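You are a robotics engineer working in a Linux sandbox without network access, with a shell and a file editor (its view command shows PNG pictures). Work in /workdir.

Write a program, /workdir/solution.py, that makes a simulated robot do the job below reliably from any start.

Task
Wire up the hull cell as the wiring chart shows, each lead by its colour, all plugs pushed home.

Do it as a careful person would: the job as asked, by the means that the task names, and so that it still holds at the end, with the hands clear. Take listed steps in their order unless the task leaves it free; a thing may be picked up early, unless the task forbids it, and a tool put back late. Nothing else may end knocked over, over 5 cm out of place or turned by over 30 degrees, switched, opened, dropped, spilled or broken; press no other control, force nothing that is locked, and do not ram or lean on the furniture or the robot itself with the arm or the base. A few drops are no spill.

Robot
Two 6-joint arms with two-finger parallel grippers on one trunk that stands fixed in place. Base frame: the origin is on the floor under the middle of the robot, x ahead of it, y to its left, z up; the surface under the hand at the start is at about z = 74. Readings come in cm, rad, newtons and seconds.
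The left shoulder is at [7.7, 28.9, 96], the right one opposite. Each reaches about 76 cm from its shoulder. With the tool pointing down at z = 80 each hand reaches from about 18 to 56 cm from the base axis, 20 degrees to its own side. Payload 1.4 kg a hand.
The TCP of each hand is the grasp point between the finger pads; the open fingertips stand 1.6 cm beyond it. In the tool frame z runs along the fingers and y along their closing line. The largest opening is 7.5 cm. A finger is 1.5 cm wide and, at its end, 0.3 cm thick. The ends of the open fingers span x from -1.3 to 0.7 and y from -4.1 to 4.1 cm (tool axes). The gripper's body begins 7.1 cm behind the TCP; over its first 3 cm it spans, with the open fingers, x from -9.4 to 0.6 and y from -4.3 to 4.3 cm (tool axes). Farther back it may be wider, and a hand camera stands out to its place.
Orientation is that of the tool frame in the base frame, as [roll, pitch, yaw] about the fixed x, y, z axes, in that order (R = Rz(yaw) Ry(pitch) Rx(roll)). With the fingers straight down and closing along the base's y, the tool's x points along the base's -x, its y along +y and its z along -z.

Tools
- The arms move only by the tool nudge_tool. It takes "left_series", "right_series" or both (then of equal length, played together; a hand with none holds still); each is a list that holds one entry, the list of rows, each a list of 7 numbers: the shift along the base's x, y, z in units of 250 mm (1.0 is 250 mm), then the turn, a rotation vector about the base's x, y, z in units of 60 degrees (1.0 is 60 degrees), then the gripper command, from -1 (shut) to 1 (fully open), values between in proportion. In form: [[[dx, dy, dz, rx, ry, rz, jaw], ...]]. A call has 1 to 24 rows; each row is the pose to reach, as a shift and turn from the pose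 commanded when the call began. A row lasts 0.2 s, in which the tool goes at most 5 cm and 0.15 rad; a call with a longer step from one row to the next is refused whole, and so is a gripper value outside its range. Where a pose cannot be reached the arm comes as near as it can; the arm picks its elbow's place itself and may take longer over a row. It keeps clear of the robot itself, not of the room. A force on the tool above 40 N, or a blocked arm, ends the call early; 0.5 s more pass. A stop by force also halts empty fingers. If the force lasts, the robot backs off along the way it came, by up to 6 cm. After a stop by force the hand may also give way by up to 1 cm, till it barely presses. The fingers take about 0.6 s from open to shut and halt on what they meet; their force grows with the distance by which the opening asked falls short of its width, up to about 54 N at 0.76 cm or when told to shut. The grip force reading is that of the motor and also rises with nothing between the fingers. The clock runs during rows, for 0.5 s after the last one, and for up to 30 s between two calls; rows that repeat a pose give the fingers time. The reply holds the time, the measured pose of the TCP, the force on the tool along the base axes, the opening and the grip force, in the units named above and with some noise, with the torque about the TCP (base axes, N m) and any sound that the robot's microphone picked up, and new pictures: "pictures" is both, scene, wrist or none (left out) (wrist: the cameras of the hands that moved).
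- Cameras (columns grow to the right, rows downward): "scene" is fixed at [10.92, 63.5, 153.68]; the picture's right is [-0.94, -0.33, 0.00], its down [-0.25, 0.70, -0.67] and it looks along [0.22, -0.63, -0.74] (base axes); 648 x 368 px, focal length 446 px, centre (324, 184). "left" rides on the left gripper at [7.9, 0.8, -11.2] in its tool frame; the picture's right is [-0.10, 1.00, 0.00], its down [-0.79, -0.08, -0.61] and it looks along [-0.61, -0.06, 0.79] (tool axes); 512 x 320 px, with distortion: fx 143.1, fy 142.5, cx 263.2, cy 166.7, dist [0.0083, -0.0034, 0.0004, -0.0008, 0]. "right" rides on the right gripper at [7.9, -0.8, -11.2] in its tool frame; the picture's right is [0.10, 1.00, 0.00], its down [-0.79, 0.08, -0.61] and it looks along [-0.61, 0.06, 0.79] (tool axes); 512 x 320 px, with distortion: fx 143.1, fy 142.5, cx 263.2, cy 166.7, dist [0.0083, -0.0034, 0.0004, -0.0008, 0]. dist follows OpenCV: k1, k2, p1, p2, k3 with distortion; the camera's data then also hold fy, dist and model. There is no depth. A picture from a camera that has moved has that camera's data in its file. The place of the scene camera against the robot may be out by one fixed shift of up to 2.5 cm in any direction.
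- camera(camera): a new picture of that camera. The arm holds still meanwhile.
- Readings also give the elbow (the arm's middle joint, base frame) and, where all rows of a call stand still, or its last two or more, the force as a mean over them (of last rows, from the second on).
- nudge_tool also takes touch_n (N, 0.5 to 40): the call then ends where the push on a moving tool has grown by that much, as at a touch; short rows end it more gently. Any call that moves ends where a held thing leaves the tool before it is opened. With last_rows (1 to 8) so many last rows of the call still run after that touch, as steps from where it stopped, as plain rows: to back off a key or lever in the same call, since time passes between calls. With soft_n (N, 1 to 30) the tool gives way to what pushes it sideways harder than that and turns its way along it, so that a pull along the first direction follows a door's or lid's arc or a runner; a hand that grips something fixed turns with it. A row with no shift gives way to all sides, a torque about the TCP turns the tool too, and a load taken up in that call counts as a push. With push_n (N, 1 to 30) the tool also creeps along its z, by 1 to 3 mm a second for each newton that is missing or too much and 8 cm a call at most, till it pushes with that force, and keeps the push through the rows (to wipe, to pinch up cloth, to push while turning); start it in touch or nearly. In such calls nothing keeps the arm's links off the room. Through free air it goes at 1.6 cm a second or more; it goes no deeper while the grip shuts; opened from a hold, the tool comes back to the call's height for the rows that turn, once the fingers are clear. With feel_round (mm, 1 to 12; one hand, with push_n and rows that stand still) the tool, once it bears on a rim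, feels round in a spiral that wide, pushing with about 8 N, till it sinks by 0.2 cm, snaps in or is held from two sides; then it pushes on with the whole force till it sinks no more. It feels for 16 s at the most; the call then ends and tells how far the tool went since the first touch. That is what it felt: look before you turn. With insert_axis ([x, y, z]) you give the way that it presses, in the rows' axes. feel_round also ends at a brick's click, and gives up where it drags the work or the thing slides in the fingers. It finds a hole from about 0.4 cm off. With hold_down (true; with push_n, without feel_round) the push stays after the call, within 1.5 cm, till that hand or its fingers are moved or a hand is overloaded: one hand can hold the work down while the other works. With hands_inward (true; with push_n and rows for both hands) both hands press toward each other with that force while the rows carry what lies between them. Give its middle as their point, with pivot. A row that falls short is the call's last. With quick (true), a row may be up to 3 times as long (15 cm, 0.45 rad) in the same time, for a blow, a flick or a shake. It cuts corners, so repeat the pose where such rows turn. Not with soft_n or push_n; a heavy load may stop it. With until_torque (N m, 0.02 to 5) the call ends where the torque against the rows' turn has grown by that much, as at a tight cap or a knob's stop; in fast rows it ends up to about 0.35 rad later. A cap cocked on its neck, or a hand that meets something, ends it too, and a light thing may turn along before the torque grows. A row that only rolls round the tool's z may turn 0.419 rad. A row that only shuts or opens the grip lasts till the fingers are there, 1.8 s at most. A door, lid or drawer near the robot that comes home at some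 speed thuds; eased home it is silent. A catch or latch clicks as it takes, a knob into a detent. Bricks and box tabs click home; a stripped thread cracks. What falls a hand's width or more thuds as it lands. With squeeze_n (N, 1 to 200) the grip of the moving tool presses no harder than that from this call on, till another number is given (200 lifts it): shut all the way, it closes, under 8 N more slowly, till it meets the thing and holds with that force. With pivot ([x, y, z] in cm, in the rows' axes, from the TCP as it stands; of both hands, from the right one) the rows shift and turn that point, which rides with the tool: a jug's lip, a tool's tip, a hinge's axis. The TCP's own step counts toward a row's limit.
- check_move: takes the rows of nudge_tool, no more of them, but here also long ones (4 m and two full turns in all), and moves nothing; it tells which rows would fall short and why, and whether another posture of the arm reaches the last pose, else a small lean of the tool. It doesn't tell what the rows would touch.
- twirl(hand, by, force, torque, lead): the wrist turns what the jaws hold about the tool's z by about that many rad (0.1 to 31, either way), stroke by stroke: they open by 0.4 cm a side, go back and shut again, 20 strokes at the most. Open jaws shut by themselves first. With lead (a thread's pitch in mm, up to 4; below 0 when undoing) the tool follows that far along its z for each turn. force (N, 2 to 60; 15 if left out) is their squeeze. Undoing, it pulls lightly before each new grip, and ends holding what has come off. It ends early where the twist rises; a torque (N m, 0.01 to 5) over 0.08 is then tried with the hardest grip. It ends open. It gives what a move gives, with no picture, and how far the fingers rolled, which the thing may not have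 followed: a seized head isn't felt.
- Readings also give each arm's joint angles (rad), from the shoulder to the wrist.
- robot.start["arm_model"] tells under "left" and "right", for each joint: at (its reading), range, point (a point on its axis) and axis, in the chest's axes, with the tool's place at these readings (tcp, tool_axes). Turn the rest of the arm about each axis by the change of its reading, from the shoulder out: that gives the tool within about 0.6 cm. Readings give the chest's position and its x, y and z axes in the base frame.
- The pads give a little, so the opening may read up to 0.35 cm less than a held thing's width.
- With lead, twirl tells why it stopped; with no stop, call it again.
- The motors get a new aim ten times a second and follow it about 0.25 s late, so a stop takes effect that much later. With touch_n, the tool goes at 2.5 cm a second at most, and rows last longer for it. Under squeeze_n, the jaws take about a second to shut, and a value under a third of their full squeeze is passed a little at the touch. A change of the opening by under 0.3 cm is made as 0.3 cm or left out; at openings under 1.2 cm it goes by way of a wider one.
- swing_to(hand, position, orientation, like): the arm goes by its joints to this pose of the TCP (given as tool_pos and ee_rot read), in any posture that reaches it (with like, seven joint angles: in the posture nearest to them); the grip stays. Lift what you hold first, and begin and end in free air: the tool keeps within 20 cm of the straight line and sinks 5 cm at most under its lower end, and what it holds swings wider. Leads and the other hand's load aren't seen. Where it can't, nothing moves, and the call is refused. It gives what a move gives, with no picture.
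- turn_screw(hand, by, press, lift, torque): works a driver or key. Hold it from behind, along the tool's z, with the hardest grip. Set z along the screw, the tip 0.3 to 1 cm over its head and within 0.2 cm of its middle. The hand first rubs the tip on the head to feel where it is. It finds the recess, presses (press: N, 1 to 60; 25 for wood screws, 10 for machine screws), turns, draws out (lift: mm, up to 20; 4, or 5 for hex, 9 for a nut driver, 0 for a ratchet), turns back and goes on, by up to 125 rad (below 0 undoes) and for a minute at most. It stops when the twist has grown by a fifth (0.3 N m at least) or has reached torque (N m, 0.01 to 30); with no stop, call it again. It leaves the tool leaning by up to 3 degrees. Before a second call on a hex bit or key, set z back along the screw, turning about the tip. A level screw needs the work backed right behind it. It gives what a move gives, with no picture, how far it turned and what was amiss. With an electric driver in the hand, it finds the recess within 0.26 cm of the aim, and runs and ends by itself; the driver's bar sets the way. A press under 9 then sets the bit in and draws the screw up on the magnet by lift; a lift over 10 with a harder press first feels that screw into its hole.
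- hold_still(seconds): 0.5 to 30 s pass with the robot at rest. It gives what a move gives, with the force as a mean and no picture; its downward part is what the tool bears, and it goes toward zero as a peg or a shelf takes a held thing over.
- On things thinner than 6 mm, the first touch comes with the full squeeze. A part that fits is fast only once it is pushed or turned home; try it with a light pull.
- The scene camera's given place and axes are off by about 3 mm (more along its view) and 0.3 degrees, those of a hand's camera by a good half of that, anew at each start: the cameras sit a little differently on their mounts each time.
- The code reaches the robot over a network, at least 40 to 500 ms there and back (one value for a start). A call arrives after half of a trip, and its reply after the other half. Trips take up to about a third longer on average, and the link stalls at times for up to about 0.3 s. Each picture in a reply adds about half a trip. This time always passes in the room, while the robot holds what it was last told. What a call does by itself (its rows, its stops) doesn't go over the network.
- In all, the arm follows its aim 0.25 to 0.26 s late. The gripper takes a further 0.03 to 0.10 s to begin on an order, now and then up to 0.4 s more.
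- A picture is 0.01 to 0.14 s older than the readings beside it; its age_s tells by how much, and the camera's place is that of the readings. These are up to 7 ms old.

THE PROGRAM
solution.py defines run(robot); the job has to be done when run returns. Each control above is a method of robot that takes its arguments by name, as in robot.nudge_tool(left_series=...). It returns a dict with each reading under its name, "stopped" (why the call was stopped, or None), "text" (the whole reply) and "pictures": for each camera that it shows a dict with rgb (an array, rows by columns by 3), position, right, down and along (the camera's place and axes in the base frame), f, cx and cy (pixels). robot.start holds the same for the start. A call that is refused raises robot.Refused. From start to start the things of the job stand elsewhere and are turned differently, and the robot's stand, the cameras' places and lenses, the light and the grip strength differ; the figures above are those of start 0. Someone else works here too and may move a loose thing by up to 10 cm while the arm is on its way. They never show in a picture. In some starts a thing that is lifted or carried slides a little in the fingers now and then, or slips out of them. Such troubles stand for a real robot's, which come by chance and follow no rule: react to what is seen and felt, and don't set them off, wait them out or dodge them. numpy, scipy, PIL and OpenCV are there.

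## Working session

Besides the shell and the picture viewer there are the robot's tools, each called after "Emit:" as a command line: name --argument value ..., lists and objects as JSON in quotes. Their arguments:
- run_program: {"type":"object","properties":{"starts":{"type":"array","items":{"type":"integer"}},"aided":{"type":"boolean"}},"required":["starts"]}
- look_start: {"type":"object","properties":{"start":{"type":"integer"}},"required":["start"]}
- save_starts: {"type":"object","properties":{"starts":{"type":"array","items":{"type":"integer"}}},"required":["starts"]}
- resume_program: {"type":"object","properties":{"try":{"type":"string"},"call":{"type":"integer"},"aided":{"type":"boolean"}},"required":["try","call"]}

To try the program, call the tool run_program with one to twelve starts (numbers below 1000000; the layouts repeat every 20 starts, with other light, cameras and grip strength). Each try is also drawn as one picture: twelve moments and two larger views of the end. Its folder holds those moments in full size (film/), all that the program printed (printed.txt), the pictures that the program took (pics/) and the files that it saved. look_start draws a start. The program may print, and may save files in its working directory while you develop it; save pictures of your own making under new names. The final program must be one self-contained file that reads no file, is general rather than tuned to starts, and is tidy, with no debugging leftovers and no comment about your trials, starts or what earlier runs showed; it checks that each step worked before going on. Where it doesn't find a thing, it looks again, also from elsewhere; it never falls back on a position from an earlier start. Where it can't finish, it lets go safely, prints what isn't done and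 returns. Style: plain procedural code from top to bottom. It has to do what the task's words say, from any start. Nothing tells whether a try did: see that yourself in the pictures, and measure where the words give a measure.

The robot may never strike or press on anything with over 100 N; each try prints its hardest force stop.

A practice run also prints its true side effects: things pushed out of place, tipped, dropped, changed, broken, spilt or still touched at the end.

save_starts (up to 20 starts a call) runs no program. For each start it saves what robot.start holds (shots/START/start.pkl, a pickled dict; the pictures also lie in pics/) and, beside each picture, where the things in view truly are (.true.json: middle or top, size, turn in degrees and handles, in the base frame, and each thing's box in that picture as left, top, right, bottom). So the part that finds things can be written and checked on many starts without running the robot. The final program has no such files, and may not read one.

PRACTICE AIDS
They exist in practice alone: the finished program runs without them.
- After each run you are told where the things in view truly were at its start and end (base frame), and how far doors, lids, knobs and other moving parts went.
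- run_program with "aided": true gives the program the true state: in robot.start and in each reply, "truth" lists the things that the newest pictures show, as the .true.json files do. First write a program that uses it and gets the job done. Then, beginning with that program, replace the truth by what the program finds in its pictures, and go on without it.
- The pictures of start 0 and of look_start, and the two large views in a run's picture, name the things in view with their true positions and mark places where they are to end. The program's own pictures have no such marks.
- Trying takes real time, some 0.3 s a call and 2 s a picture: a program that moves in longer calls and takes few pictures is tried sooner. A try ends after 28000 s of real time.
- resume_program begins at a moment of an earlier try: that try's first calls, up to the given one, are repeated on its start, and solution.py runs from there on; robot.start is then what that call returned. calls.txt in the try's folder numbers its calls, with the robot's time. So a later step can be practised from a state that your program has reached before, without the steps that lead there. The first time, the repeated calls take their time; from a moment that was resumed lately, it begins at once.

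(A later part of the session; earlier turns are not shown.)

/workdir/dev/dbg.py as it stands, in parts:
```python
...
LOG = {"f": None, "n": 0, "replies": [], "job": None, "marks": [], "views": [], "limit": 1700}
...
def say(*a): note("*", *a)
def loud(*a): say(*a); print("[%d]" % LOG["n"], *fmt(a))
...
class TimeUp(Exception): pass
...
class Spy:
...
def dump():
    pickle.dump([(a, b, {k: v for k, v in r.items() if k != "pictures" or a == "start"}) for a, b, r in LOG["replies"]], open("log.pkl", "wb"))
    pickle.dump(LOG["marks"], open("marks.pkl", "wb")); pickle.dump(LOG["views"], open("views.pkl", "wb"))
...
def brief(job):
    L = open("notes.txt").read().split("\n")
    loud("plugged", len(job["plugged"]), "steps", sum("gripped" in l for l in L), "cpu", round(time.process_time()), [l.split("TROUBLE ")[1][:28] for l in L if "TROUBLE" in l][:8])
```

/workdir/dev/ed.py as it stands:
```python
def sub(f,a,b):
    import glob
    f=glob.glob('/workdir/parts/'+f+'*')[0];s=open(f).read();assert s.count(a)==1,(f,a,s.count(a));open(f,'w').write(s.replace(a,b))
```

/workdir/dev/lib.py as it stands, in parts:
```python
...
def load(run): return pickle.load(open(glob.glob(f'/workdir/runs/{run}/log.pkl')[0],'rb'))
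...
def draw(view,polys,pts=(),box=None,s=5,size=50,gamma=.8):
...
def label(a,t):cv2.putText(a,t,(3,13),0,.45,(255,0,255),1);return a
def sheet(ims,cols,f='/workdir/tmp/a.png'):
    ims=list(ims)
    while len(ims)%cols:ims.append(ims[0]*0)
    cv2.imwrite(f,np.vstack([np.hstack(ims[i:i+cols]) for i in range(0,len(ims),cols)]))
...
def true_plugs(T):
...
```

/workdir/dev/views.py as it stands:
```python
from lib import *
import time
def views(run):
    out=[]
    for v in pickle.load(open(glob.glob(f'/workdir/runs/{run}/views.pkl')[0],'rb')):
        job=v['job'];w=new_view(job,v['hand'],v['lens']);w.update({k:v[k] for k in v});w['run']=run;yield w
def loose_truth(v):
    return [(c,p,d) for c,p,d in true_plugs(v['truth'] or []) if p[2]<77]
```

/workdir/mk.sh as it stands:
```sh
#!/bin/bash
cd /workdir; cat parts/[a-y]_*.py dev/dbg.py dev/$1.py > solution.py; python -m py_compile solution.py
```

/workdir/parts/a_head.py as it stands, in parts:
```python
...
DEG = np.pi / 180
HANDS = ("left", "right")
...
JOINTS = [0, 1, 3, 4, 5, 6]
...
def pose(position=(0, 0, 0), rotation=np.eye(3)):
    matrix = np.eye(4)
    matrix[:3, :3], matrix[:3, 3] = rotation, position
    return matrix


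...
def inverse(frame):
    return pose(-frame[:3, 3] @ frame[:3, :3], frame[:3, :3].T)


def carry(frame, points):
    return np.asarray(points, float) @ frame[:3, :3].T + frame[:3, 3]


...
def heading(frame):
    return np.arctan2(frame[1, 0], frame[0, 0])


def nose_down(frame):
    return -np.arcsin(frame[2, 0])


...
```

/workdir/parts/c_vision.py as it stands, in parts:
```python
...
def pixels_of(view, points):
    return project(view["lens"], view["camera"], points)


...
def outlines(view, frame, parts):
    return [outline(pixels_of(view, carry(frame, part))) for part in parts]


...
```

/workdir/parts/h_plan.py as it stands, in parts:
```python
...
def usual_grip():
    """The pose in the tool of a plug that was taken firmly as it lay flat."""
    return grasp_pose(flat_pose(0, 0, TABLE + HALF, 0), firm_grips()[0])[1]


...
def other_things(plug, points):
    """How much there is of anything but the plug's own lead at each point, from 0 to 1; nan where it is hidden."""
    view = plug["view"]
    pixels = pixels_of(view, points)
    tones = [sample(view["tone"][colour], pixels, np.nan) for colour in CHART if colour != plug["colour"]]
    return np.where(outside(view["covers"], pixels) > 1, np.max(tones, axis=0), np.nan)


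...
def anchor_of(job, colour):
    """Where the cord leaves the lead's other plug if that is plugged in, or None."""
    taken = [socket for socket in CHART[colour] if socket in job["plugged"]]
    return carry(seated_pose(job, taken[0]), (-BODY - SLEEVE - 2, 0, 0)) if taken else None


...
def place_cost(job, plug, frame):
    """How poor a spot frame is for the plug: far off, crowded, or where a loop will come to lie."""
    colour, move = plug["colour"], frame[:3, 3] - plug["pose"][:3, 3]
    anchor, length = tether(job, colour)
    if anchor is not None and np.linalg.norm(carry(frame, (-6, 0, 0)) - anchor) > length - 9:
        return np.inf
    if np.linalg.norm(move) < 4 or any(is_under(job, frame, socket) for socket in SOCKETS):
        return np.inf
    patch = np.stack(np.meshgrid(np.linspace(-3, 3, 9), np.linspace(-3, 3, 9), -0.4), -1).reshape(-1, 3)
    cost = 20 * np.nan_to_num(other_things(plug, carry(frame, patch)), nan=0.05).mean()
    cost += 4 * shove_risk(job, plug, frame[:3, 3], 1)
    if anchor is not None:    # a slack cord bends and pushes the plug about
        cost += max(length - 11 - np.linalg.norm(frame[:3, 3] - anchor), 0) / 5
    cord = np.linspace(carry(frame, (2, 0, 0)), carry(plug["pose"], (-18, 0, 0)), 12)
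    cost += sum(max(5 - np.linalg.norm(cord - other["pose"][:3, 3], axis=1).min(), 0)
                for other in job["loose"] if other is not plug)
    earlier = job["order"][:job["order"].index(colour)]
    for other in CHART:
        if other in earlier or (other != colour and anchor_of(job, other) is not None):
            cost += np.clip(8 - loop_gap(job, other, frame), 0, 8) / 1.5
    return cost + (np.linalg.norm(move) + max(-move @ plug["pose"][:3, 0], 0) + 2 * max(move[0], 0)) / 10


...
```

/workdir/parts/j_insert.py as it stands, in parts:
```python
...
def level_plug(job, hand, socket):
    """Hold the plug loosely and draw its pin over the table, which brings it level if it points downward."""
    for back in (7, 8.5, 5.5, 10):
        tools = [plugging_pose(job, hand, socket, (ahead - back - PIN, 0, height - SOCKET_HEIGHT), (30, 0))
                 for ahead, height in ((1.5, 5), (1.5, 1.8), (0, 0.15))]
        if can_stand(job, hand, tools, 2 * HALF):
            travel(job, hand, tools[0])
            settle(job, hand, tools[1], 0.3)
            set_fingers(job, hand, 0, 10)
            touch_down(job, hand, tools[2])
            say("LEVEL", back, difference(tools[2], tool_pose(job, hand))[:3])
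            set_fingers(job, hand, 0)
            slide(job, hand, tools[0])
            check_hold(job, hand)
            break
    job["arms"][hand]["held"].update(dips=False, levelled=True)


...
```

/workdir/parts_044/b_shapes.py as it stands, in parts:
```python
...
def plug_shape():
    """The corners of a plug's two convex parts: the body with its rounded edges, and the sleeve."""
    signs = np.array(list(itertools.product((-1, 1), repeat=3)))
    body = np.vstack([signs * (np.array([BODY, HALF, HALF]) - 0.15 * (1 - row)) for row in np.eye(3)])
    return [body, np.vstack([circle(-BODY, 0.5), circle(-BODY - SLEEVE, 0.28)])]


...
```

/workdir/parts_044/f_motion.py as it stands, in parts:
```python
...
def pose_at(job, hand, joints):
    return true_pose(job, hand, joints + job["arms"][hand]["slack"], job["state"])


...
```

View /workdir/tmp/a.png

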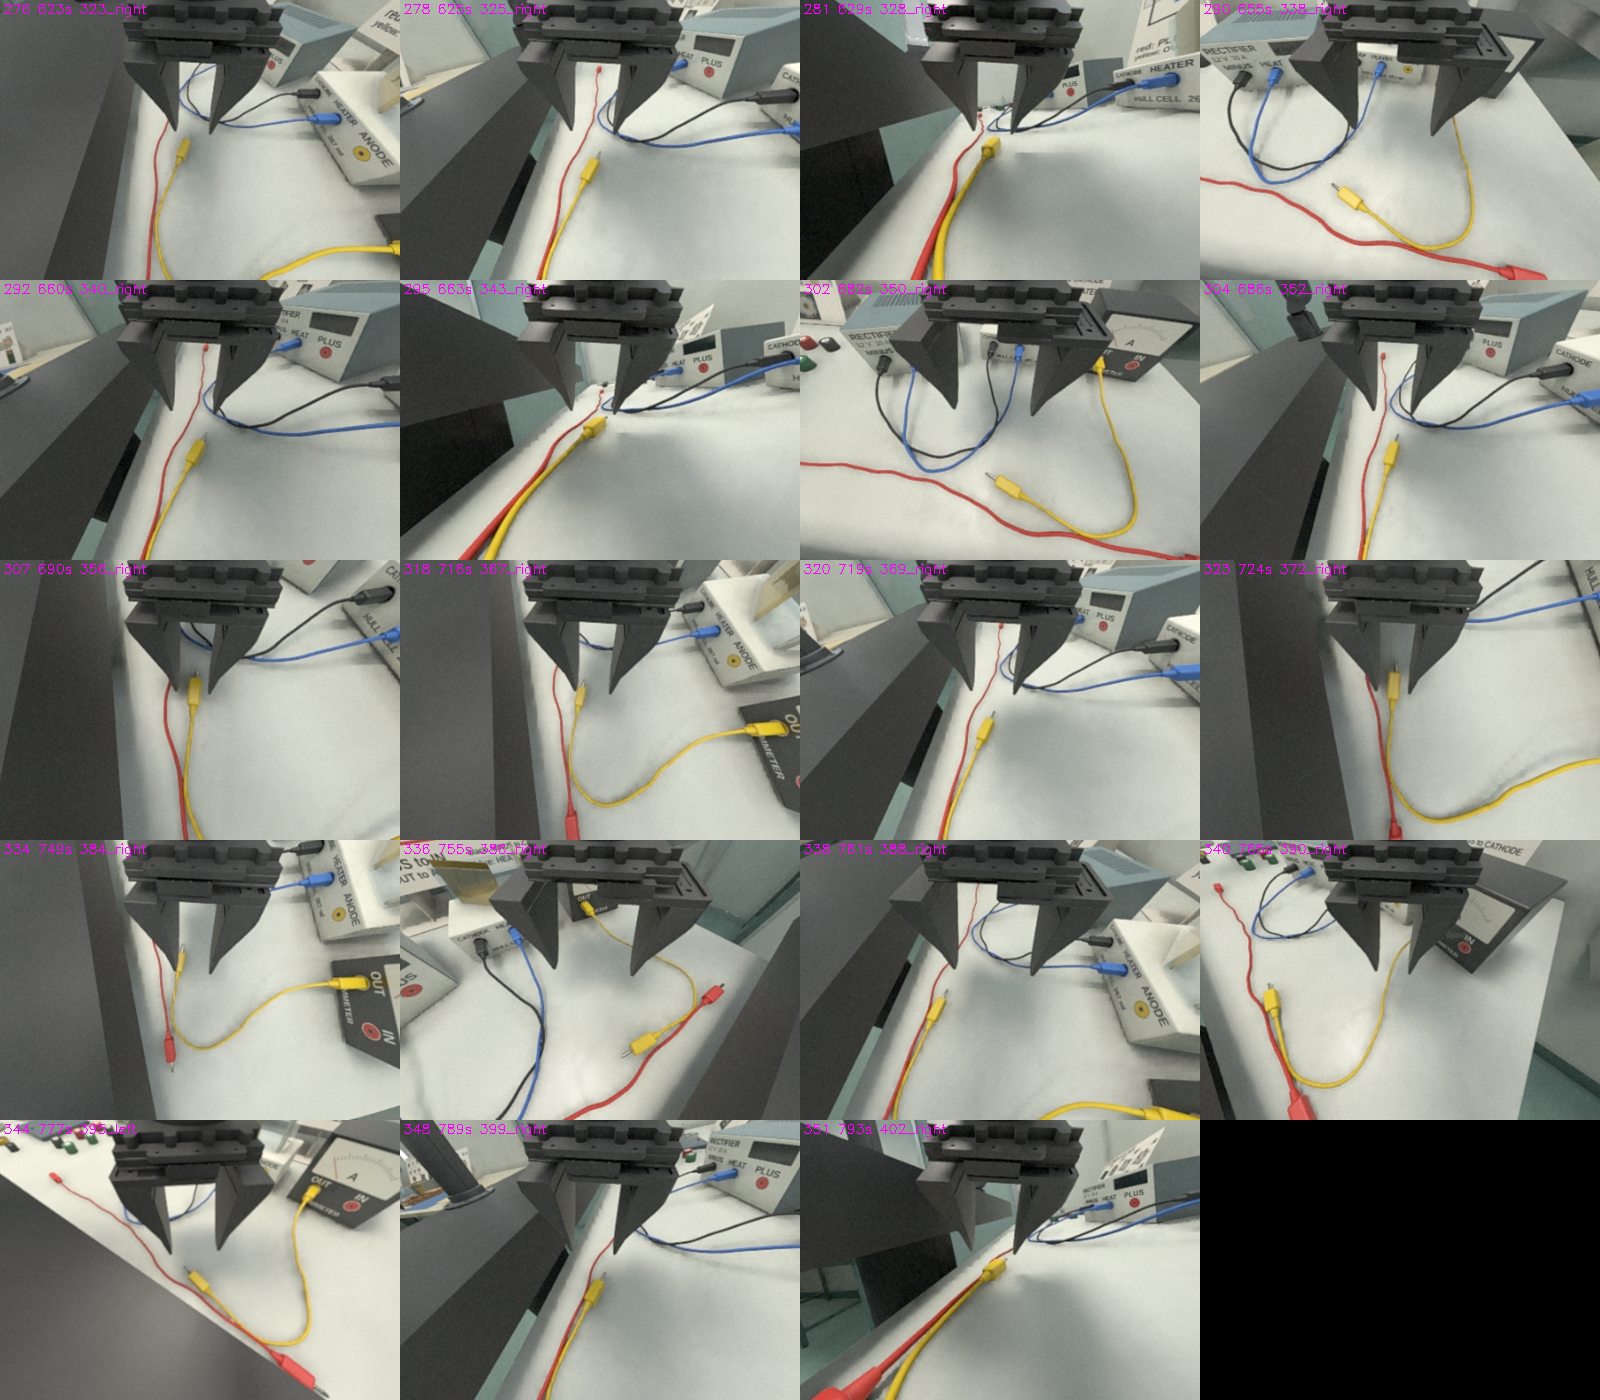

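```bash
cd /workdir; cat > dev/h10.py <<'E'
from views import *
rows=[]
for d in sorted(glob.glob('/workdir/runs/04[23]_*')+glob.glob('/workdir/runs/03[25]_*')):
    run=d.split('/')[-1]
    try: M=pickle.load(open(d+'/marks.pkl','rb'));L=load(run)
    except Exception: continue
    for (n,name,job),(n2,name2,job2) in zip(M,M[1:]):
        if name!='picked' or len(job2['plugged'])!=len(job['plugged']) or len(job2['misses'])!=len(job['misses']): continue
        hand=[h for h in HANDS if job['arms'][h]['held']][0];held=job['arms'][hand]['held'];c=held['colour']
        ks=[k for k in range(n+1,n2+1) if L[k][0]=='nudge_tool' and L[k][2][hand+'_finger_gap']>2.5]
        if not ks or L[n2][0]!='camera': continue
        j=np.array(L[ks[0]-1][2][hand+'_joint angles'])[JOINTS];fr=pose_at(job,hand,j)@held['grip']
        T=[t for t in true_plugs(L[n2][2].get('truth') or []) if t[0]==c and t[1][2]<77 and np.linalg.norm(t[1]-fr[:3,3])<14]
        if not T: continue
        t=min(T,key=lambda t:np.linalg.norm(t[1]-fr[:3,3]));a=anchor_of(job,c);mv=t[1]-fr[:3,3]
        if a is None: rows.append(np.linalg.norm(mv[:2]));continue
        print(run,c,'at',fr[:2,3].round(),'hd %.0f->%.0f'%(heading(fr)/DEG,np.arctan2(t[2][1],t[2][0])/DEG),'rel anchor',(fr[:3,3]-a)[:2].round(),'moved',mv[:2].round(1),'own',(mv@fr[:3,:3])[:2].round(1))
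print('free',len(rows),np.percentile(rows,[50,75,90,100]))
E
python dev/h10.py | tail -50
```

```text
032_start10 blue at [24. 33.] hd 99->96 rel anchor [-20.  32.] moved [ 2.  -0.6] own [-0.8 -1.9]
032_start19 blue at [27. 32.] hd 78->70 rel anchor [-14.  25.] moved [-0.2 -0. ] own [-0.   0.2]
032_start3 black at [36. 28.] hd 69->114 rel anchor [-6. 12.] moved [-3.8 -0.3] own [-1.6  3.4]
032_start3 blue at [36. 22.] hd 73->134 rel anchor [-8. 16.] moved [-5.1  5.5] own [3.8 6.4]
032_start3 blue at [36. 25.] hd 74->105 rel anchor [-9. 20.] moved [-2.5  3.4] own [2.6 3.3]
032_start5 red at [ 30. -25.] hd -54->-75 rel anchor [-14. -39.] moved [-0.1 -0.4] own [ 0.3 -0.3]
035_start1 red at [ 29. -15.] hd -84->-141 rel anchor [-19. -27.] moved [-2.6 -3.4] own [ 3.1 -3. ]
035_start1 red at [ 29. -12.] hd 129->160 rel anchor [-19. -23.] moved [-1.8 -2.7] own [-1.   3.1]
035_start1 red at [ 29. -21.] hd -105->-132 rel anchor [-19. -32.] moved [-1.1 -0.8] own [ 1.1 -0.8]
035_start1 red at [ 29. -15.] hd 139->165 rel anchor [-19. -26.] moved [-2.5 -2. ] own [0.5 3.1]
035_start1 red at [ 29. -24.] hd -103->-123 rel anchor [-19. -36.] moved [-0.8 -1.2] own [ 1.4 -0.5]
035_start1 red at [ 29. -18.] hd -92->-126 rel anchor [-19. -30.] moved [-2.5 -5.8] own [ 5.8 -2.3]
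035_start1 red at [ 29. -18.] hd -66->-112 rel anchor [-19. -30.] moved [-2.  -5.9] own [ 4.6 -4.2]
035_start1 red at [ 32. -24.] hd -88->-107 rel anchor [-15. -36.] moved [-0.8 -2. ] own [ 2.  -0.8]
035_start1 yellow at [ 29. -21.] hd -77->-126 rel anchor [-20. -12.] moved [-1.5 -2.2] own [ 1.8 -2. ]
035_start1 yellow at [ 29. -18.] hd -66->-114 rel anchor [-20.  -9.] moved [-1.6 -3.5] own [ 2.5 -2.9]
035_start1 yellow at [ 32. -24.] hd -84->-88 rel anchor [-17. -15.] moved [-0.7 -1.1] own [ 1.  -0.8]
035_start12 red at [ 27. -26.] hd -56->-57 rel anchor [-18. -36.] moved [ 0.6 -0.3] own [0.6 0.3]
035_start17 yellow at [ 24. -21.] hd -77->-63 rel anchor [-14. -16.] moved [ 0.5 -0.5] own [0.6 0.3]
035_start4 red at [30. 15.] hd 64->70 rel anchor [-21.  37.] moved [-0.8 -0.1] own [-0.5  0.7]
035_start7 blue at [36. 13.] hd -15->19 rel anchor [-12.  14.] moved [0.4 2.9] own [-0.4  2.9]
042_start21 red at [ 28. -16.] hd -31->-62 rel anchor [-19. -28.] moved [-1.6 -5.9] own [ 1.7 -5.9]
042_start21 red at [ 29. -28.] hd -75->-86 rel anchor [-19. -40.] moved [-0.5 -0.6] own [ 0.5 -0.7]
042_start23 black at [39. 42.] hd 78->79 rel anchor [-3. 26.] moved [-0.  -0.1] own [-0.1 -0. ]
042_start25 red at [ 27. -28.] hd -87->-98 rel anchor [-17. -42.] moved [-0.5  0.4] own [-0.4 -0.5]
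042_start25 black at [30. 29.] hd 90->105 rel anchor [-16.  22.] moved [-0.3  0. ] own [0.  0.3]
042_start31 yellow at [ 24. -25.] hd -89->-90 rel anchor [-20. -20.] moved [-0.2 -0.4] own [ 0.4 -0.2]
042_start37 yellow at [ 24. -19.] hd -73->-63 rel anchor [-13. -14.] moved [ 0.7 -0.2] own [0.4 0.6]
043_start24 blue at [35. 20.] hd 63->63 rel anchor [-12.  20.] moved [-0.8 -0. ] own [-0.4  0.7]
043_start24 blue at [38. 24.] hd 63->62 rel anchor [-9. 23.] moved [-0.6  0.1] own [-0.2  0.5]
043_start26 yellow at [ 30. -34.] hd -70->-70 rel anchor [-16. -17.] moved [ 1.2 -0.6] own [1.  0.9]
043_start27 blue at [39. 27.] hd 13->41 rel anchor [-9. 28.] moved [-1.   2.2] own [-0.5  2.4]
043_start27 blue at [31. 30.] hd 80->79 rel anchor [-18.  31.] moved [ 0.5 -0.1] own [-0.  -0.6]
043_start27 black at [31. 30.] hd 72->96 rel anchor [-18.  25.] moved [0.3 0. ] own [ 0.1 -0.2]
043_start28 black at [33.  7.] hd -11->4 rel anchor [ -8. -30.] moved [0.6 0.4] own [0.5 0.5]
043_start28 black at [30.  4.] hd -57->-13 rel anchor [-11. -33.] moved [0.6 1.3] own [-0.8  1.3]
043_start32 red at [24. 30.] hd 79->68 rel anchor [-21.  20.] moved [0.3 0. ] own [ 0.1 -0.3]
043_start40 red at [24. 27.] hd 95->92 rel anchor [-13.  45.] moved [ 0.6 -0.2] own [-0.2 -0.5]
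043_start41 red at [ 28. -28.] hd -61->-88 rel anchor [-19. -40.] moved [-0.  -1.1] own [ 0.9 -0.5]
043_start42 yellow at [24. -5.] hd 71->64 rel anchor [-14.  12.] moved [-1.3  0.1] own [-0.3  1.3]
043_start43 black at [39. 45.] hd 81->83 rel anchor [-2. 29.] moved [-1.2  3.6] own [3.4 1.7]
043_start43 red at [24. 30.] hd 78->80 rel anchor [-19.  40.] moved [-0.3  0.4] own [0.3 0.4]
free 72 [0.72 0.99 1.83 4.09]
```

```bash
cd /workdir; cat > dev/e52.py <<'E'
from ed import *
sub('h','''    patch = np.stack(np.meshgrid(np.linspace(-3, 3, 9), np.linspace(-3, 3, 9), -0.4), -1).reshape(-1, 3)
    cost = 20 * np.nan_to_num(other_things(plug, carry(frame, patch)), nan=0.05).mean()
''','''    patch = np.stack(np.meshgrid(np.linspace(-4, 4, 11), np.linspace(-5, 5, 21), -0.4), -1).reshape(-1, 3)
    things = np.nan_to_num(other_things(plug, carry(frame, patch)), nan=0.025)
    cost = 42 * np.average(things, weights=np.exp(-0.5 * (patch ** 2).sum(1) / 2.6 ** 2))
''')
sub('j','''            break
    job["arms"][hand]["held"].update(dips=False, levelled=True)''','''            break
    else:
        say("no room to LEVEL")
    job["arms"][hand]["held"].update(dips=False, levelled=True)''') if 0 else None
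E
PYTHONPATH=dev:$PYTHONPATH python dev/e52.py
cat > dev/lev.py <<'E'

_suited = suited_grip
def suited_grip(job, hand, lying, grip): return dict(_suited(job, hand, lying, grip), tilt=grip["tilt"])
_see = see_held
def see_held(job, view):
    held = job["arms"][view["hand"]]["held"]; fr = view["tool"] @ held["grip"]
    T = [t for t in job["robot"].__class__ and LOG["views"][-1]["truth"] or [] if t["name"] == held["colour"] + " plug" and np.linalg.norm(t["centre"] - fr[:3, 3]) < 3]
    _see(job, view)
    loud("held", held["colour"], "true", [round(90 - t["tilt"] + np.arccos(-view["tool"][2, 2]) / DEG - 46) for t in T], "est", round(nose_down(inverse(usual_grip()) @ held["grip"]) / DEG), (inverse(usual_grip()) @ held["grip"])[:3, 3], held["dips"], held["levelled"])
_plug_in = plug_in
def plug_in(job, hand, socket):
    if socket == "CATHODE": job["arms"][hand]["held"]["dips"] = True
    _plug_in(job, hand, socket)
    if {"MINUS", "CATHODE"} <= job["plugged"]: raise TimeUp()
LOG["limit"] = 620
final_run = run
def run(robot):
    try: final_run(Spy(robot))
    except TimeUp: loud("time is up")
    except Exception: loud(traceback.format_exc()[-600:])
    finally: dump(); brief(LOG["job"])
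E
./mk.sh lev; cat dev/k.sh
```

```text
#!/bin/bash
# k.sh RUN [from to] : key events
awk -v a=${2:-0} -v b=${3:-9999} '{n=substr($1,2)+0; if(n>=a&&n<=b)print}' /workdir/runs/$1/notes.txt | grep -E '\] \* (STEP|TUG|HOIST|CAUGHT|DRAWN|cord gripped|edges|moved|TROUBLE|search|snap|NO snap|checked|stock)|thud|pop|look_from' | sed -E 's/ +/ /g; s/skew.tilt.lean //; s/ clutter 0.00//; s/\* //; s/ t [0-9.]+//' | cut -c1-120
```

Emit:
run_program --starts '[103,203,223,243,263]' --aided true

```text
start 103: the program ran to its end; ended at 549 s after 237 calls; force stops 0; side effects: none; picture: runs/046_start103/film.png
truly, at the start (base frame, cm): red lead middle [28.5, 11.0, 74.3]; red plug middle [29.1, 38.6, 74.7], turned 62.0 degrees; red plug middle [27.6, -16.7, 74.7], turned 96.0 degrees; yellow lead middle [32.6, 5.1, 74.3]; yellow plug middle [33.3, 24.8, 74.7], turned 121.0 degrees; yellow plug middle [32.1, -14.6, 74.7], turned 98.0 degrees; black lead middle [47.0, 23.0, 74.3]; black plug middle [50.0, 46.5, 74.8], turned 82.0 degrees; black plug middle [43.9, -0.5, 74.7], turned 82.0 degrees; blue lead middle [41.1, 7.7, 74.3]; blue plug middle [41.6, 31.4, 74.7], turned 93.0 degrees; blue plug middle [40.7, -16.0, 74.7], turned 93.0 degrees; rectifier middle [53.9, 31.0, 79.2], turned -83.0 degrees; hull cell middle [53.8, 11.0, 81.1], turned -89.0 degrees; ammeter middle [55.2, -7.6, 80.4], turned -97.0 degrees; green specimen middle [38.5, 56.0, 75.2], turned 58.0 degrees
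truly, at the end (base frame, cm): red lead middle [28.5, 11.0, 74.3]; red plug middle [29.1, 38.6, 74.7], turned 62.0 degrees; red plug middle [27.6, -16.7, 74.7], turned 96.0 degrees; yellow lead middle [32.6, 5.1, 74.3]; yellow plug middle [33.2, 24.8, 74.7], turned 172.0 degrees; yellow plug middle [32.1, -14.6, 74.7], turned 88.0 degrees; black lead middle [42.4, 30.9, 75.3]; black plug middle [43.1, 33.7, 78.3], turned 68.0 degrees; black plug middle [46.4, 16.5, 78.2], turned -119.0 degrees; blue lead middle [35.1, 7.1, 74.7]; blue plug middle [36.0, 28.9, 74.9], turned -116.0 degrees; blue plug middle [41.5, -15.2, 74.7], turned 88.0 degrees; rectifier middle [53.4, 30.2, 79.2], turned -78.0 degrees; green specimen middle [38.5, 56.0, 75.2], turned 58.0 degrees; green specimen middle [45.5, 56.0, 75.2], turned -53.0 degrees; hull cell middle [53.8, 11.0, 81.1], turned -89.0 degrees
[83] held black true [0] est 0 [ 0.03  0.   -0.19] True False
[95] held black true [0] est 0 [ 0.05  0.   -0.17] False True
[180] held black true [15] est -2 [-0.11 -0.   -0.64] True False
[183] held black true [15] est -2 [-0.14 -0.   -0.04] True False
[195] held black true [6] est -2 [-0.13 -0.01 -0.58] False True
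[237] time is up
[237] plugged 2 steps 6 cpu 23 ["the fingers didn't shut on t"]

start 203: the program ran to its end; ended at 624 s after 259 calls; force stops 0; side effects: none; picture: runs/046_start203/film.png
truly, at the start (base frame, cm): red lead middle [28.5, 11.0, 74.3]; red plug middle [29.1, 38.6, 74.7], turned 62.0 degrees; red plug middle [27.6, -16.7, 74.7], turned 96.0 degrees; yellow lead middle [32.6, 5.1, 74.3]; yellow plug middle [33.3, 24.8, 74.7], turned 121.0 degrees; yellow plug middle [32.1, -14.6, 74.7], turned 98.0 degrees; black lead middle [47.0, 23.0, 74.3]; black plug middle [50.0, 46.5, 74.8], turned 82.0 degrees; black plug middle [43.9, -0.5, 74.7], turned 82.0 degrees; blue lead middle [41.1, 7.7, 74.3]; blue plug middle [41.6, 31.4, 74.7], turned 93.0 degrees; blue plug middle [40.7, -16.0, 74.7], turned 93.0 degrees; rectifier middle [53.9, 31.0, 79.2], turned -83.0 degrees; hull cell middle [53.8, 11.0, 81.1], turned -89.0 degrees; ammeter middle [55.2, -7.6, 80.4], turned -97.0 degrees; green specimen middle [38.5, 56.0, 75.2], turned 58.0 degrees
truly, at the end (base frame, cm): red lead middle [28.5, 11.0, 74.3]; red plug middle [29.1, 38.6, 74.7], turned 62.0 degrees; red plug middle [27.6, -16.7, 74.7], turned 96.0 degrees; yellow lead middle [32.6, 5.1, 74.3]; yellow plug middle [33.2, 24.7, 74.7], turned -179.0 degrees; yellow plug middle [32.1, -14.6, 74.7], turned 139.0 degrees; black lead middle [42.9, 33.8, 75.2]; black plug middle [43.0, 44.9, 75.4], turned 111.0 degrees; black plug middle [46.4, 16.5, 78.2], turned -114.0 degrees; blue lead middle [35.0, 7.1, 74.7]; blue plug middle [36.3, 28.3, 74.9], turned -121.0 degrees; blue plug middle [41.3, -15.0, 74.7], turned 96.0 degrees; green specimen middle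 [45.5, 56.0, 75.2], turned -53.0 degrees; green specimen middle [38.5, 56.0, 75.2], turned 58.0 degrees; black specimen middle [52.5, 56.0, 75.2], turned 21.0 degrees; rectifier middle [53.0, 30.1, 79.2], turned -76.0 degrees
[85] held black true [-1] est 0 [ 0.05  0.   -0.1 ] True False
[88] held black true [-1] est -1 [ 0.04 -0.   -0.08] True False
[99] held black true [-1] est -1 [ 0.04 -0.   -0.09] False True
[165] held black true [11] est -1 [-0.13  0.   -0.66] True False
[168] held black true [11] est 0 [-0.11 -0.   -0.55] True False
[180] held black true [11] est -1 [-0.11 -0.   -0.13] False True
[212] held black true [11] est 0 [-0.05 -0.   -0.26] True True
[215] held black true [11] est 0 [ 0.01  0.   -0.25] True True
[227] held black true [10] est 0 [ 0.01  0.   -0.26] True True
[239] held black true [11] est 0 [ 0.01  0.01 -0.27] True True
[251] held black true [10] est 0 [ 0.08  0.01 -0.29] True True
[259] time is up
[259] plugged 1 steps 5 cpu 23 ['the plug points downward in ']

start 223: the program ran to its end; ended at 520 s after 212 calls; force stops 0; side effects: none; picture: runs/046_start223/film.png
truly, at the start (base frame, cm): red lead middle [28.5, 11.0, 74.3]; red plug middle [29.1, 38.6, 74.7], turned 62.0 degrees; red plug middle [27.6, -16.7, 74.7], turned 96.0 degrees; yellow lead middle [32.6, 5.1, 74.3]; yellow plug middle [33.3, 24.8, 74.7], turned 121.0 degrees; yellow plug middle [32.1, -14.6, 74.7], turned 98.0 degrees; black lead middle [47.0, 23.0, 74.3]; black plug middle [50.0, 46.5, 74.8], turned 82.0 degrees; black plug middle [43.9, -0.5, 74.7], turned 82.0 degrees; blue lead middle [41.1, 7.7, 74.3]; blue plug middle [41.6, 31.4, 74.7], turned 93.0 degrees; blue plug middle [40.7, -16.0, 74.7], turned 93.0 degrees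; rectifier middle [53.9, 31.0, 79.2], turned -83.0 degrees; ammeter middle [55.2, -7.6, 80.4], turned -97.0 degrees; hull cell middle [53.8, 11.0, 81.1], turned -89.0 degrees; green specimen middle [38.5, 56.0, 75.2], turned 58.0 degrees
truly, at the end (base frame, cm): red lead middle [28.5, 11.0, 74.3]; red plug middle [29.1, 38.6, 74.7], turned 62.0 degrees; red plug middle [27.6, -16.7, 74.7], turned 96.0 degrees; yellow lead middle [32.6, 5.1, 74.3]; yellow plug middle [33.2, 24.8, 74.7], turned -166.0 degrees; yellow plug middle [32.1, -14.6, 74.7], turned 105.0 degrees; black lead middle [41.9, 30.9, 75.3]; black plug middle [42.7, 33.2, 78.3], turned 104.0 degrees; black plug middle [46.4, 16.4, 78.2], turned -133.0 degrees; blue lead middle [34.9, 7.0, 74.7]; blue plug middle [35.5, 28.5, 74.9], turned -117.0 degrees; blue plug middle [41.3, -15.1, 74.7], turned 106.0 degrees; rectifier middle [53.0, 30.0, 79.2], turned -76.0 degrees; green specimen middle [38.5, 56.0, 75.2], turned 58.0 degrees; green specimen middle [45.5, 56.0, 75.2], turned -53.0 degrees; hull cell middle [53.8, 11.0, 81.1], turned -89.0 degrees
[78] held black true [0] est -1 [ 0.01  0.   -0.17] True False
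[89] held black true [0] est -1 [ 0.02  0.   -0.13] False True
[156] held black true [12] est -1 [-0.04  0.   -0.6 ] True False
[159] held black true [11] est -1 [-0.02  0.   -0.43] True False
[170] held black true [8] est -1 [-0.   -0.   -0.08] False True
[212] time is up
[212] plugged 2 steps 5 cpu 20 []

start 243: the program ran to its end; ended at 667 s after 286 calls; force stops 0; side effects: none; picture: runs/046_start243/film.png
truly, at the start (base frame, cm): red lead middle [28.5, 11.0, 74.3]; red plug middle [29.1, 38.6, 74.7], turned 62.0 degrees; red plug middle [27.6, -16.7, 74.7], turned 96.0 degrees; yellow lead middle [32.6, 5.1, 74.3]; yellow plug middle [33.3, 24.8, 74.7], turned 121.0 degrees; yellow plug middle [32.1, -14.6, 74.7], turned 98.0 degrees; black lead middle [47.0, 23.0, 74.3]; black plug middle [50.0, 46.5, 74.8], turned 82.0 degrees; black plug middle [43.9, -0.5, 74.7], turned 82.0 degrees; blue lead middle [41.1, 7.7, 74.3]; blue plug middle [41.6, 31.4, 74.7], turned 93.0 degrees; blue plug middle [40.7, -16.0, 74.7], turned 93.0 degrees; rectifier middle [53.9, 31.0, 79.2], turned -83.0 degrees; hull cell middle [53.8, 11.0, 81.1], turned -89.0 degrees; ammeter middle [55.2, -7.6, 80.4], turned -97.0 degrees; green specimen middle [38.5, 56.0, 75.2], turned 58.0 degrees
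truly, at the end (base frame, cm): red lead middle [28.4, 10.9, 74.3]; red plug middle [29.1, 38.5, 74.7], turned 61.0 degrees; red plug middle [27.6, -16.7, 74.7], turned 92.0 degrees; yellow lead middle [32.6, -0.3, 74.3]; yellow plug middle [36.0, 19.1, 74.7], turned 118.0 degrees; yellow plug middle [32.2, -19.9, 74.7], turned 101.0 degrees; black lead middle [39.2, 29.3, 75.8]; black plug middle [29.8, 28.2, 75.1], turned 162.0 degrees; black plug middle [46.3, 16.3, 78.2], turned 99.0 degrees; blue lead middle [27.3, 8.7, 74.5]; blue plug middle [23.9, 31.0, 74.7], turned -48.0 degrees; blue plug middle [38.4, -11.9, 74.7], turned -131.0 degrees; hull cell middle [53.8, 10.9, 81.1], turned -89.0 degrees; rectifier middle [52.7, 29.8, 79.2], turned -77.0 degrees; ammeter middle [55.2, -7.6, 80.4], turned -97.0 degrees; wiring chart middle [74.2, 23.2, 91.8], turned -91.0 degrees
[83] held black true [-1] est -2 [ 0.02  0.   -0.02] True False
[94] held black true [-1] est -2 [0.05 0.   0.01] False True
While freeing the left hand: there is no place for the plug
While freeing the left hand: there is no place for the plug
While freeing the left hand: there is no place for the plug
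[286] time is up
[286] plugged 1 steps 12 cpu 42 ['stopped in row 10 (left hand', 'there is no clear way', 'there is no place for the pl', 'there is no clear way', 'there is no clear way']

start 263: the program ran to its end; ended at 739 s after 308 calls; force stops 0; side effects: none; picture: runs/046_start263/film.png
truly, at the start (base frame, cm): red lead middle [28.5, 11.0, 74.3]; red plug middle [29.1, 38.6, 74.7], turned 62.0 degrees; red plug middle [27.6, -16.7, 74.7], turned 96.0 degrees; yellow lead middle [32.6, 5.1, 74.3]; yellow plug middle [33.3, 24.8, 74.7], turned 121.0 degrees; yellow plug middle [32.1, -14.6, 74.7], turned 98.0 degrees; black lead middle [47.0, 23.0, 74.3]; black plug middle [50.0, 46.5, 74.8], turned 82.0 degrees; black plug middle [43.9, -0.5, 74.7], turned 82.0 degrees; blue lead middle [41.1, 7.7, 74.3]; blue plug middle [41.6, 31.4, 74.7], turned 93.0 degrees; blue plug middle [40.7, -16.0, 74.7], turned 93.0 degrees; rectifier middle [53.9, 31.0, 79.2], turned -83.0 degrees; hull cell middle [53.8, 11.0, 81.1], turned -89.0 degrees; ammeter middle [55.2, -7.6, 80.4], turned -97.0 degrees; green specimen middle [38.5, 56.0, 75.2], turned 58.0 degrees
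truly, at the end (base frame, cm): red lead middle [28.5, 11.0, 74.3]; red plug middle [29.1, 38.6, 74.7], turned 62.0 degrees; red plug middle [27.6, -16.7, 74.7], turned 96.0 degrees; yellow lead middle [32.7, 5.1, 74.3]; yellow plug middle [33.4, 24.8, 74.7], turned -178.0 degrees; yellow plug middle [32.1, -14.6, 74.7], turned 29.0 degrees; black lead middle [41.4, 32.2, 75.1]; black plug middle [35.7, 44.8, 75.3], turned -105.0 degrees; black plug middle [46.4, 16.5, 78.2], turned -113.0 degrees; blue lead middle [34.8, 6.7, 74.7]; blue plug middle [36.2, 28.1, 74.9], turned -120.0 degrees; blue plug middle [41.5, -15.3, 74.7], turned 95.0 degrees; green specimen middle [38.5, 56.0, 75.2], turned 58.0 degrees; green specimen middle [45.5, 56.0, 75.2], turned -53.0 degrees; black specimen middle [38.5, 62.0, 75.2], turned -90.0 degrees; rectifier middle [53.0, 30.1, 79.2], turned -77.0 degrees
[83] held black true [-1] est -2 [ 0.04 -0.   -0.08] True False
[95] held black true [-1] est -2 [ 0.05 -0.   -0.08] False True
[211] held black true [12] est -2 [-0.23 -0.   -0.57] True False
[214] held black true [11] est -1 [-0.22 -0.   -0.45] True False
[226] held black true [11] est -1 [-0.23  0.   -0.01] False True
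[258] held black true [10] est -2 [-0.25  0.   -0.5 ] True True
[262] held black true [10] est -1 [-0.23 -0.   -0.44] True True
[273] held black true [7] est -1 [-0.24  0.01 -0.01] False True
[308] time is up
[308] plugged 1 steps 8 cpu 35 ["the fingers didn't shut on t", "the fingers didn't shut on t", "the fingers didn't shut on t", "the plug won't go in"]
```

```bash
cd /workdir; dev/k.sh 046_start243; echo; dev/k.sh 046_start263; for r in 103 203 223 263; do echo $r; grep -E 'lies|LEVEL|\* held \[|gently|gripped|entered' runs/046_start$r/notes.txt | awk '{n=substr($1,2)+0; if(n>125)print}' | cut -c1-130 | sed -E 's/ +/ /g' | head -22; done
```

```text
[34] edges [np.float64(18.0), np.float64(-23.5)]
[47] CAUGHT black [49.41 38.78 74.73] -3.45
[47] stock ['black', 'blue', 'yellow', 'red'] 5 [('black', [50.0, 46.0]), ('red', [29.0, 38.0]), ('black', [44.0, -1.0])
[47] STEP black [44.36 -0.71] -96 right shift [0, 40, 0] back clutter 0.01 cost 4.56 share 1.00 r 32
[52] STEP black [44.26 -0.65] -98 right shift [0, 40, 0] back clutter 0.03 cost 3.64 share 0.98 r 20
[66] STEP black [37.88 1.44] -106 left CATHODE [0, 46, 0] cost 1.97 share 0.89 r 18
[71] STEP black [38.01 1.39] -106 left CATHODE [0, 46, 0] cost 0.00 share 0.86 r 20
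[101] snap True
[104] search ['black'] True
[108] STEP black [50.4 45.97] 81 left shift [0, 0, 0] cost 4.50 share 0.96 r 23
[111] STEP black [50.38 45.93] 82 left shift [0, 0, 0] cost 3.50 share 0.97 r 21
[121] TROUBLE stopped in row 10 (left hand): the held thing left the tool; the commanded pose is now the measured one
[123] search ['black'] True
[126] search ['black'] True
[128] STEP black [40.66 52.49] 159 left shift [0, 0, 0] back cost 4.50 share 0.93 r 25
[130] STEP black [40.53 52.38] 158 left shift [0, 0, 0] back cost 3.50 share 0.85 r 21
[139] DRAWN [36.69 40.45 92.89] 21.61 [2.4, 0.1, -12.5]
[145] STEP blue [40.71 31.18] 96 left shift [0, 0, 15] back cost 4.00 share 0.76 r 32
[147] STEP blue [41.06 31.26] 95 left shift [0, 0, 15] back clutter 0.02 cost 4.08 share 0.94 r 21
[161] STEP black [31.92 49.44] 116 left MINUS [0, 46, 0] cost 0.00 share 0.90 r 22
[165] STEP black [29.42 26.88] -103 left MINUS [25, 46, 0] cost 2.29 share 0.57 r 23
[169] STEP black [29.38 26.69] -102 left MINUS [25, 46, 0] cost 1.00 share 0.71 r 21
[177] TROUBLE there is no clear way
[186] TUG blue [35.48 27.78 74.7 ] 14 ('left', array([36.25, 19.5 ]), np.float64(2.771208211961381))
[192] cord gripped 0.20 [27. 18.2] [33.11 24.14]
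[199] STEP blue [25.82 27.01] 101 left shift [0, 0, 0] high clutter 0.65 cost 7.32 share 0.92 r 27
[201] STEP blue [25.87 26.88] 101 left shift [0, 0, 0] high clutter 0.66 cost 7.35 share 0.89 r 22
[215] STEP blue [23.63 22.31] 79 left shift [0, 0, 0] high clutter 0.07 cost 5.40 share 0.94 r 24
[217] STEP blue [23.61 22.27] 79 left shift [0, 0, 0] cost 4.50 share 0.93 r 22
[231] STEP black [28.89 27.7 ] -104 left MINUS [25, 46, 0] clutter 0.27 cost 4.91 share 0.81 r 23
[234] STEP black [28.79 27.57] -103 left shift [0, 0, 0] high clutter 0.25 cost 7.79 share 0.90 r 20
[234] TROUBLE there is no place for the plug
[234] STEP black [28.79 27.57] -103 left MINUS [25, 46, 0] clutter 0.66 cost 8.46 share 0.90 r 20
[236] STEP black [28.77 27.59] -104 left MINUS [25, 46, 0] clutter 0.64 cost 8.22 share 0.89 r 21
[244] TROUBLE there is no clear way
[250] search ['black'] True
[252] STEP black [29.33 27.84] -100 left MINUS [25, 46, 0] cost 4.00 share 0.82 r 25
[254] STEP black [29.11 27.78] -99 left MINUS [25, 46, 0] cost 4.00 share 0.83 r 21
[262] TROUBLE there is no clear way
[268] STEP yellow [33.42 24.16] 90 left shift [0, 0, 0] cost 2.50 share 0.82 r 24
[272] STEP yellow [33.33 24.44] 90 left shift [0, 0, 0] clutter 0.01 cost 2.53 share 0.94 r 21

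[34] edges [np.float64(18.0), np.float64(-23.5)]
[47] CAUGHT black [49.5 38.99 74.68] -3.33
[47] stock ['black', 'blue', 'yellow', 'red'] 5 [('black', [50.0, 46.0]), ('yellow', [34.0, 24.0]), ('red', [29.0, 38.0]
[47] STEP black [44.52 -0.64] -98 right shift [0, 40, 0] back clutter 0.01 cost 4.55 share 0.95 r 32
[52] STEP black [44.37 -0.44] -98 right shift [0, 40, 0] back clutter 0.03 cost 3.66 share 0.93 r 20
[66] STEP black [37.9 1.54] -108 left CATHODE [0, 46, 0] cost 1.97 share 0.92 r 18
[71] STEP black [37.86 1.29] -107 left CATHODE [0, 46, 0] cost 0.00 share 0.97 r 21
[105] snap True
[108] search ['black'] True
[112] STEP black [50.43 45.72] 81 left shift [0, 0, 0] cost 4.50 share 0.96 r 23
[115] STEP black [50.42 45.77] 82 left shift [0, 0, 0] cost 3.50 share 0.98 r 21
[125] DRAWN [38.85 42.28 92.45] 21.55 [12.1, 0.9, -12.0]
[131] STEP blue [42.19 30.98] 85 left shift [-20, -30, 0] back clutter 0.04 cost 4.11 share 0.75 r 28
[135] STEP blue [41.93 30.85] 89 left shift [-20, -30, 0] back cost 3.89 share 0.93 r 22
[149] STEP black [38.86 48.38] 82 left MINUS [0, 46, 0] cost 0.22 share 0.68 r 31
[153] STEP black [38.82 47.67] 85 left MINUS [0, 46, 0] cost 0.00 share 0.67 r 20
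[160] TROUBLE the fingers didn't shut on the plug alone
[162] STEP black [39.69 61.41] -115 left shift [0, 0, 0] back cost 5.83 share 0.67 r 29
[166] STEP black [53.23 55.02] -158 left shift [0, 20, 0] back cost 6.26 share 0.67 r 32
[169] search ['black'] True
[171] STEP black [38.7 47.17] 83 left MINUS [-25, 46, 0] cost 2.00 share 0.93 r 25
[174] STEP black [39.09 47.56] 90 left MINUS [-25, 46, 0] cost 2.00 share 0.88 r 21
[180] TROUBLE the fingers didn't shut on the plug alone
[182] search ['black'] True
[184] STEP black [40.37 48.59] 78 left MINUS [0, 46, -15] cost 5.28 share 0.52 r 23
[186] STEP black [40.69 48.6 ] 80 left MINUS [0, 46, -15] cost 3.50 share 0.79 r 21
[193] TROUBLE the fingers didn't shut on the plug alone
[195] search ['black'] True
[197] STEP black [40.21 48.51] 75 left MINUS [25, 46, 0] cost 4.00 share 0.87 r 23
[199] STEP black [40.21 48.7 ] 69 left MINUS [25, 46, 0] cost 4.00 share 0.79 r 21
[211] moved rectifier 6 [-0.01 -2.21 0.08]
[252] NO snap False
[299] NO snap False
[301] TROUBLE the plug won't go in
103
[134] * lies -0.10 -1.41 74.37 -30.00 0.00
[137] * gently 1.35 14.10
[138] * gripped [-0.17 -0.01 -0.14] 1.30 58.50
[156] * lies 15.40 44.68 75.20 SUITED 46.00 22.34
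[159] * gently 1.85 9.10
[160] * gripped [-0.04 0. 0.04] 1.79 51.20
[171] * lies 12.72 21.43 75.23 SUITED 46.00 10.71
[174] * gently 1.35 9.10
[175] * gripped [-0.23 0.03 -0.01] 1.30 58.30
[180] * held [ 0.41 0.05 0.08 0.02 -0.25] [-0.06 -0. -0.44] [-0.35 -1.64 0.19]
[183] * held [ 0.29 0.06 -0.08 -0.37] [-0.01 -0. 0.6 ] [ 0.08 -0.04 0.1 ]
[188] * LEVEL 7 [-0.53 -0.15 -0.52]
[195] * held [ 0.21 0.14 0. -0.05 -0.23] [-0. -0. -0.55] [ 0.02 -0.68 -0.07]
[205] * entered 3 [-1.4 0.19 0.27] [-1. 0.3 0.32]
203
[138] * lies 0.00 -0.32 73.71 -15.00 0.00
[141] * gently 1.37 11.60
[142] * gripped [-0.05 -0.03 -0.85] 1.30 58.00
[156] * lies 11.75 -33.35 75.29 SUITED 46.00 -16.68
[159] * gently 1.32 13.50
[160] * gripped [ 0.11 -0.11 0.13] 1.27 57.80
[165] * held [ 0.4 0.34 0.1 0.07 -0.3 ] [-0.03 0. -0.47] [ 0.04 -1. -0.06]
[168] * held [ 0.34 0.05 0.07 0.1 -0.15] [ 0.02 -0. 0.1 ] [0.03 0.66 0.13]
[173] * LEVEL 7 [-0.5 -0.13 -0.35]
[180] * held [ 0.3 0.27 -0.06 0.08] [-0. 0. 0.42] [-0.39 -0.3 -0.05]
[212] * held [0.23 0.31 0. 0.11] [ 0.05 0. -0.25] [-0.21 8.74 0.01]
[215] * held [ 0.3 0.36 0.06 0.13 -0.16] [ 0.05 0. -0.12] [-0.21 8.74 0.09]
[220] * LEVEL 7 [-0.53 -0.04 -0.51]
[227] * held [ 0.25 0.26 -0.02 0.05 -0.38] [-0.01 0. -0.15] [-0.38 8.36 -0.06]
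[232] * LEVEL 7 [-0.48 -0.06 -0.48]
[239] * held [ 0.25 0.26 -0.15 0.03 -0.38] [-0.01 0. -0.13] [-0.45 8.39 -0.06]
[244] * LEVEL 7 [-0.65 -0.18 -0.46]
[251] * held [ 0.23 0.3 0.01 0.04 -0.21] [ 0.06 0. -0.15] [-0.48 8.55 -0.18]
223
[128] * lies -0.89 -1.48 74.36 -30.00 0.00
[132] * gently 1.36 12.00
[133] * gripped [-0.22 -0.06 -0.17] 1.29 58.50
[147] * lies 10.93 -27.50 75.12 SUITED 46.00 -13.75
[150] * gently 1.35 12.10
[151] * gripped [-0.12 0.02 0.04] 1.28 57.70
[156] * held [ 0.42 0.06 0.13 0.05 -0.24] [-0.04 0. -0.43] [ 0.31 -1.47 -0.32]
[159] * held [ 0.27 0.25 0.03 0.04 -0.33] [0.03 0. 0.17] [ 0.3 0.36 -0.13]
[163] * LEVEL 7 [-0.31 -0.18 -0.15]
[170] * held [ 0.24 0.22 -0.18 -0. -0.39] [0.02 0. 0.34] [-0.07 0.01 -0.1 ]
[194] * entered 10 [-0.93 0.15 0.71] [-0.62 0.03 0.78]
263
[138] * lies -1.19 -2.21 74.37 -30.00 0.00
[141] * gently 1.38 10.40
[142] * gripped [-0.31 0.17 -0.14] 1.29 58.80
[156] * lies 15.32 38.63 75.22 46.00 0.00
[159] * gently 1.89 8.90
[160] * gripped [-0.2 -0.13 0.01] 1.83 50.30
[177] * lies 11.72 -40.97 75.27 SUITED 46.00 -20.48
[180] * gently 0.63 16.10
[180] * gripped [ 0.14 -0.04 0.24] 0.63 16.10
[189] * lies 9.17 40.82 75.29 46.00 -15.00
[192] * gently 1.86 11.80
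[193] * gripped [ 0.11 -0.13 0.09] 1.80 58.00
[202] * lies 8.73 26.10 75.13 SUITED 46.00 13.05
[205] * gently 1.35 12.00
[206] * gripped [-0.14 -0.17 -0.09] 1.29 57.90
[211] * held [ 0.33 0.24 0.1 0.03 -0.22] [-0.08 -0. -0.29] [-0.48 -1.59 0.31]
[214] * held [ 0.29 0.23 0.04 0.02 -0.34] [0.01 0. 0.12] [-0.25 0.11 -0.21]
[219] * LEVEL 7 [-0.56 -0.25 -0.48]
[226] * held [ 0.22 0.19 -0.09] [ 0. -0. 0.44] [ 0.55 -0. 0. ]
[258] * held [ 0.23 0.06 0. -0.02 -0.22] [-0.02 -0. -0.49] [-0.34 -0.41 -0.03]
[262] * held [ 0.29 0.28 -0.03 0.02 -0.3 ] [ 0.02 -0. 0.06] [-0.37 0.42 0.03]
[266] * LEVEL 7 [-0.33 -0.16 -0.28]
```

```bash
cd /workdir; cat > dev/h11.py <<'E'
from views import *
ims=[]
for a in sys.argv[1:]:
    run,ns=a.split(':');ns=list(map(int,ns.split(',')))
    for v in views(run):
        if v['n'] in ns:
            held=v['job']['arms'][v['hand']]['held'];fr=v['tool']@(held['grip'] if held else usual_grip()@pose((0,0,-1.5)))
            c=pixels_of(v,fr[:3,3]).astype(int)
            ims.append(label(draw(v,outlines(v,fr,plug_shape()) if held else [],box=(c[0]-32,c[1]-30,c[0]+32,c[1]+30),s=5,gamma=.5),'%s %d'%(run[-3:],v['n'])))
sheet(ims,5)
E
python dev/h11.py 046_start103:180,183,195 046_start203:165,168,180,212 046_start223:156,159,170 046_start263:211,214,226,258,273
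```

```text
(no output)
```

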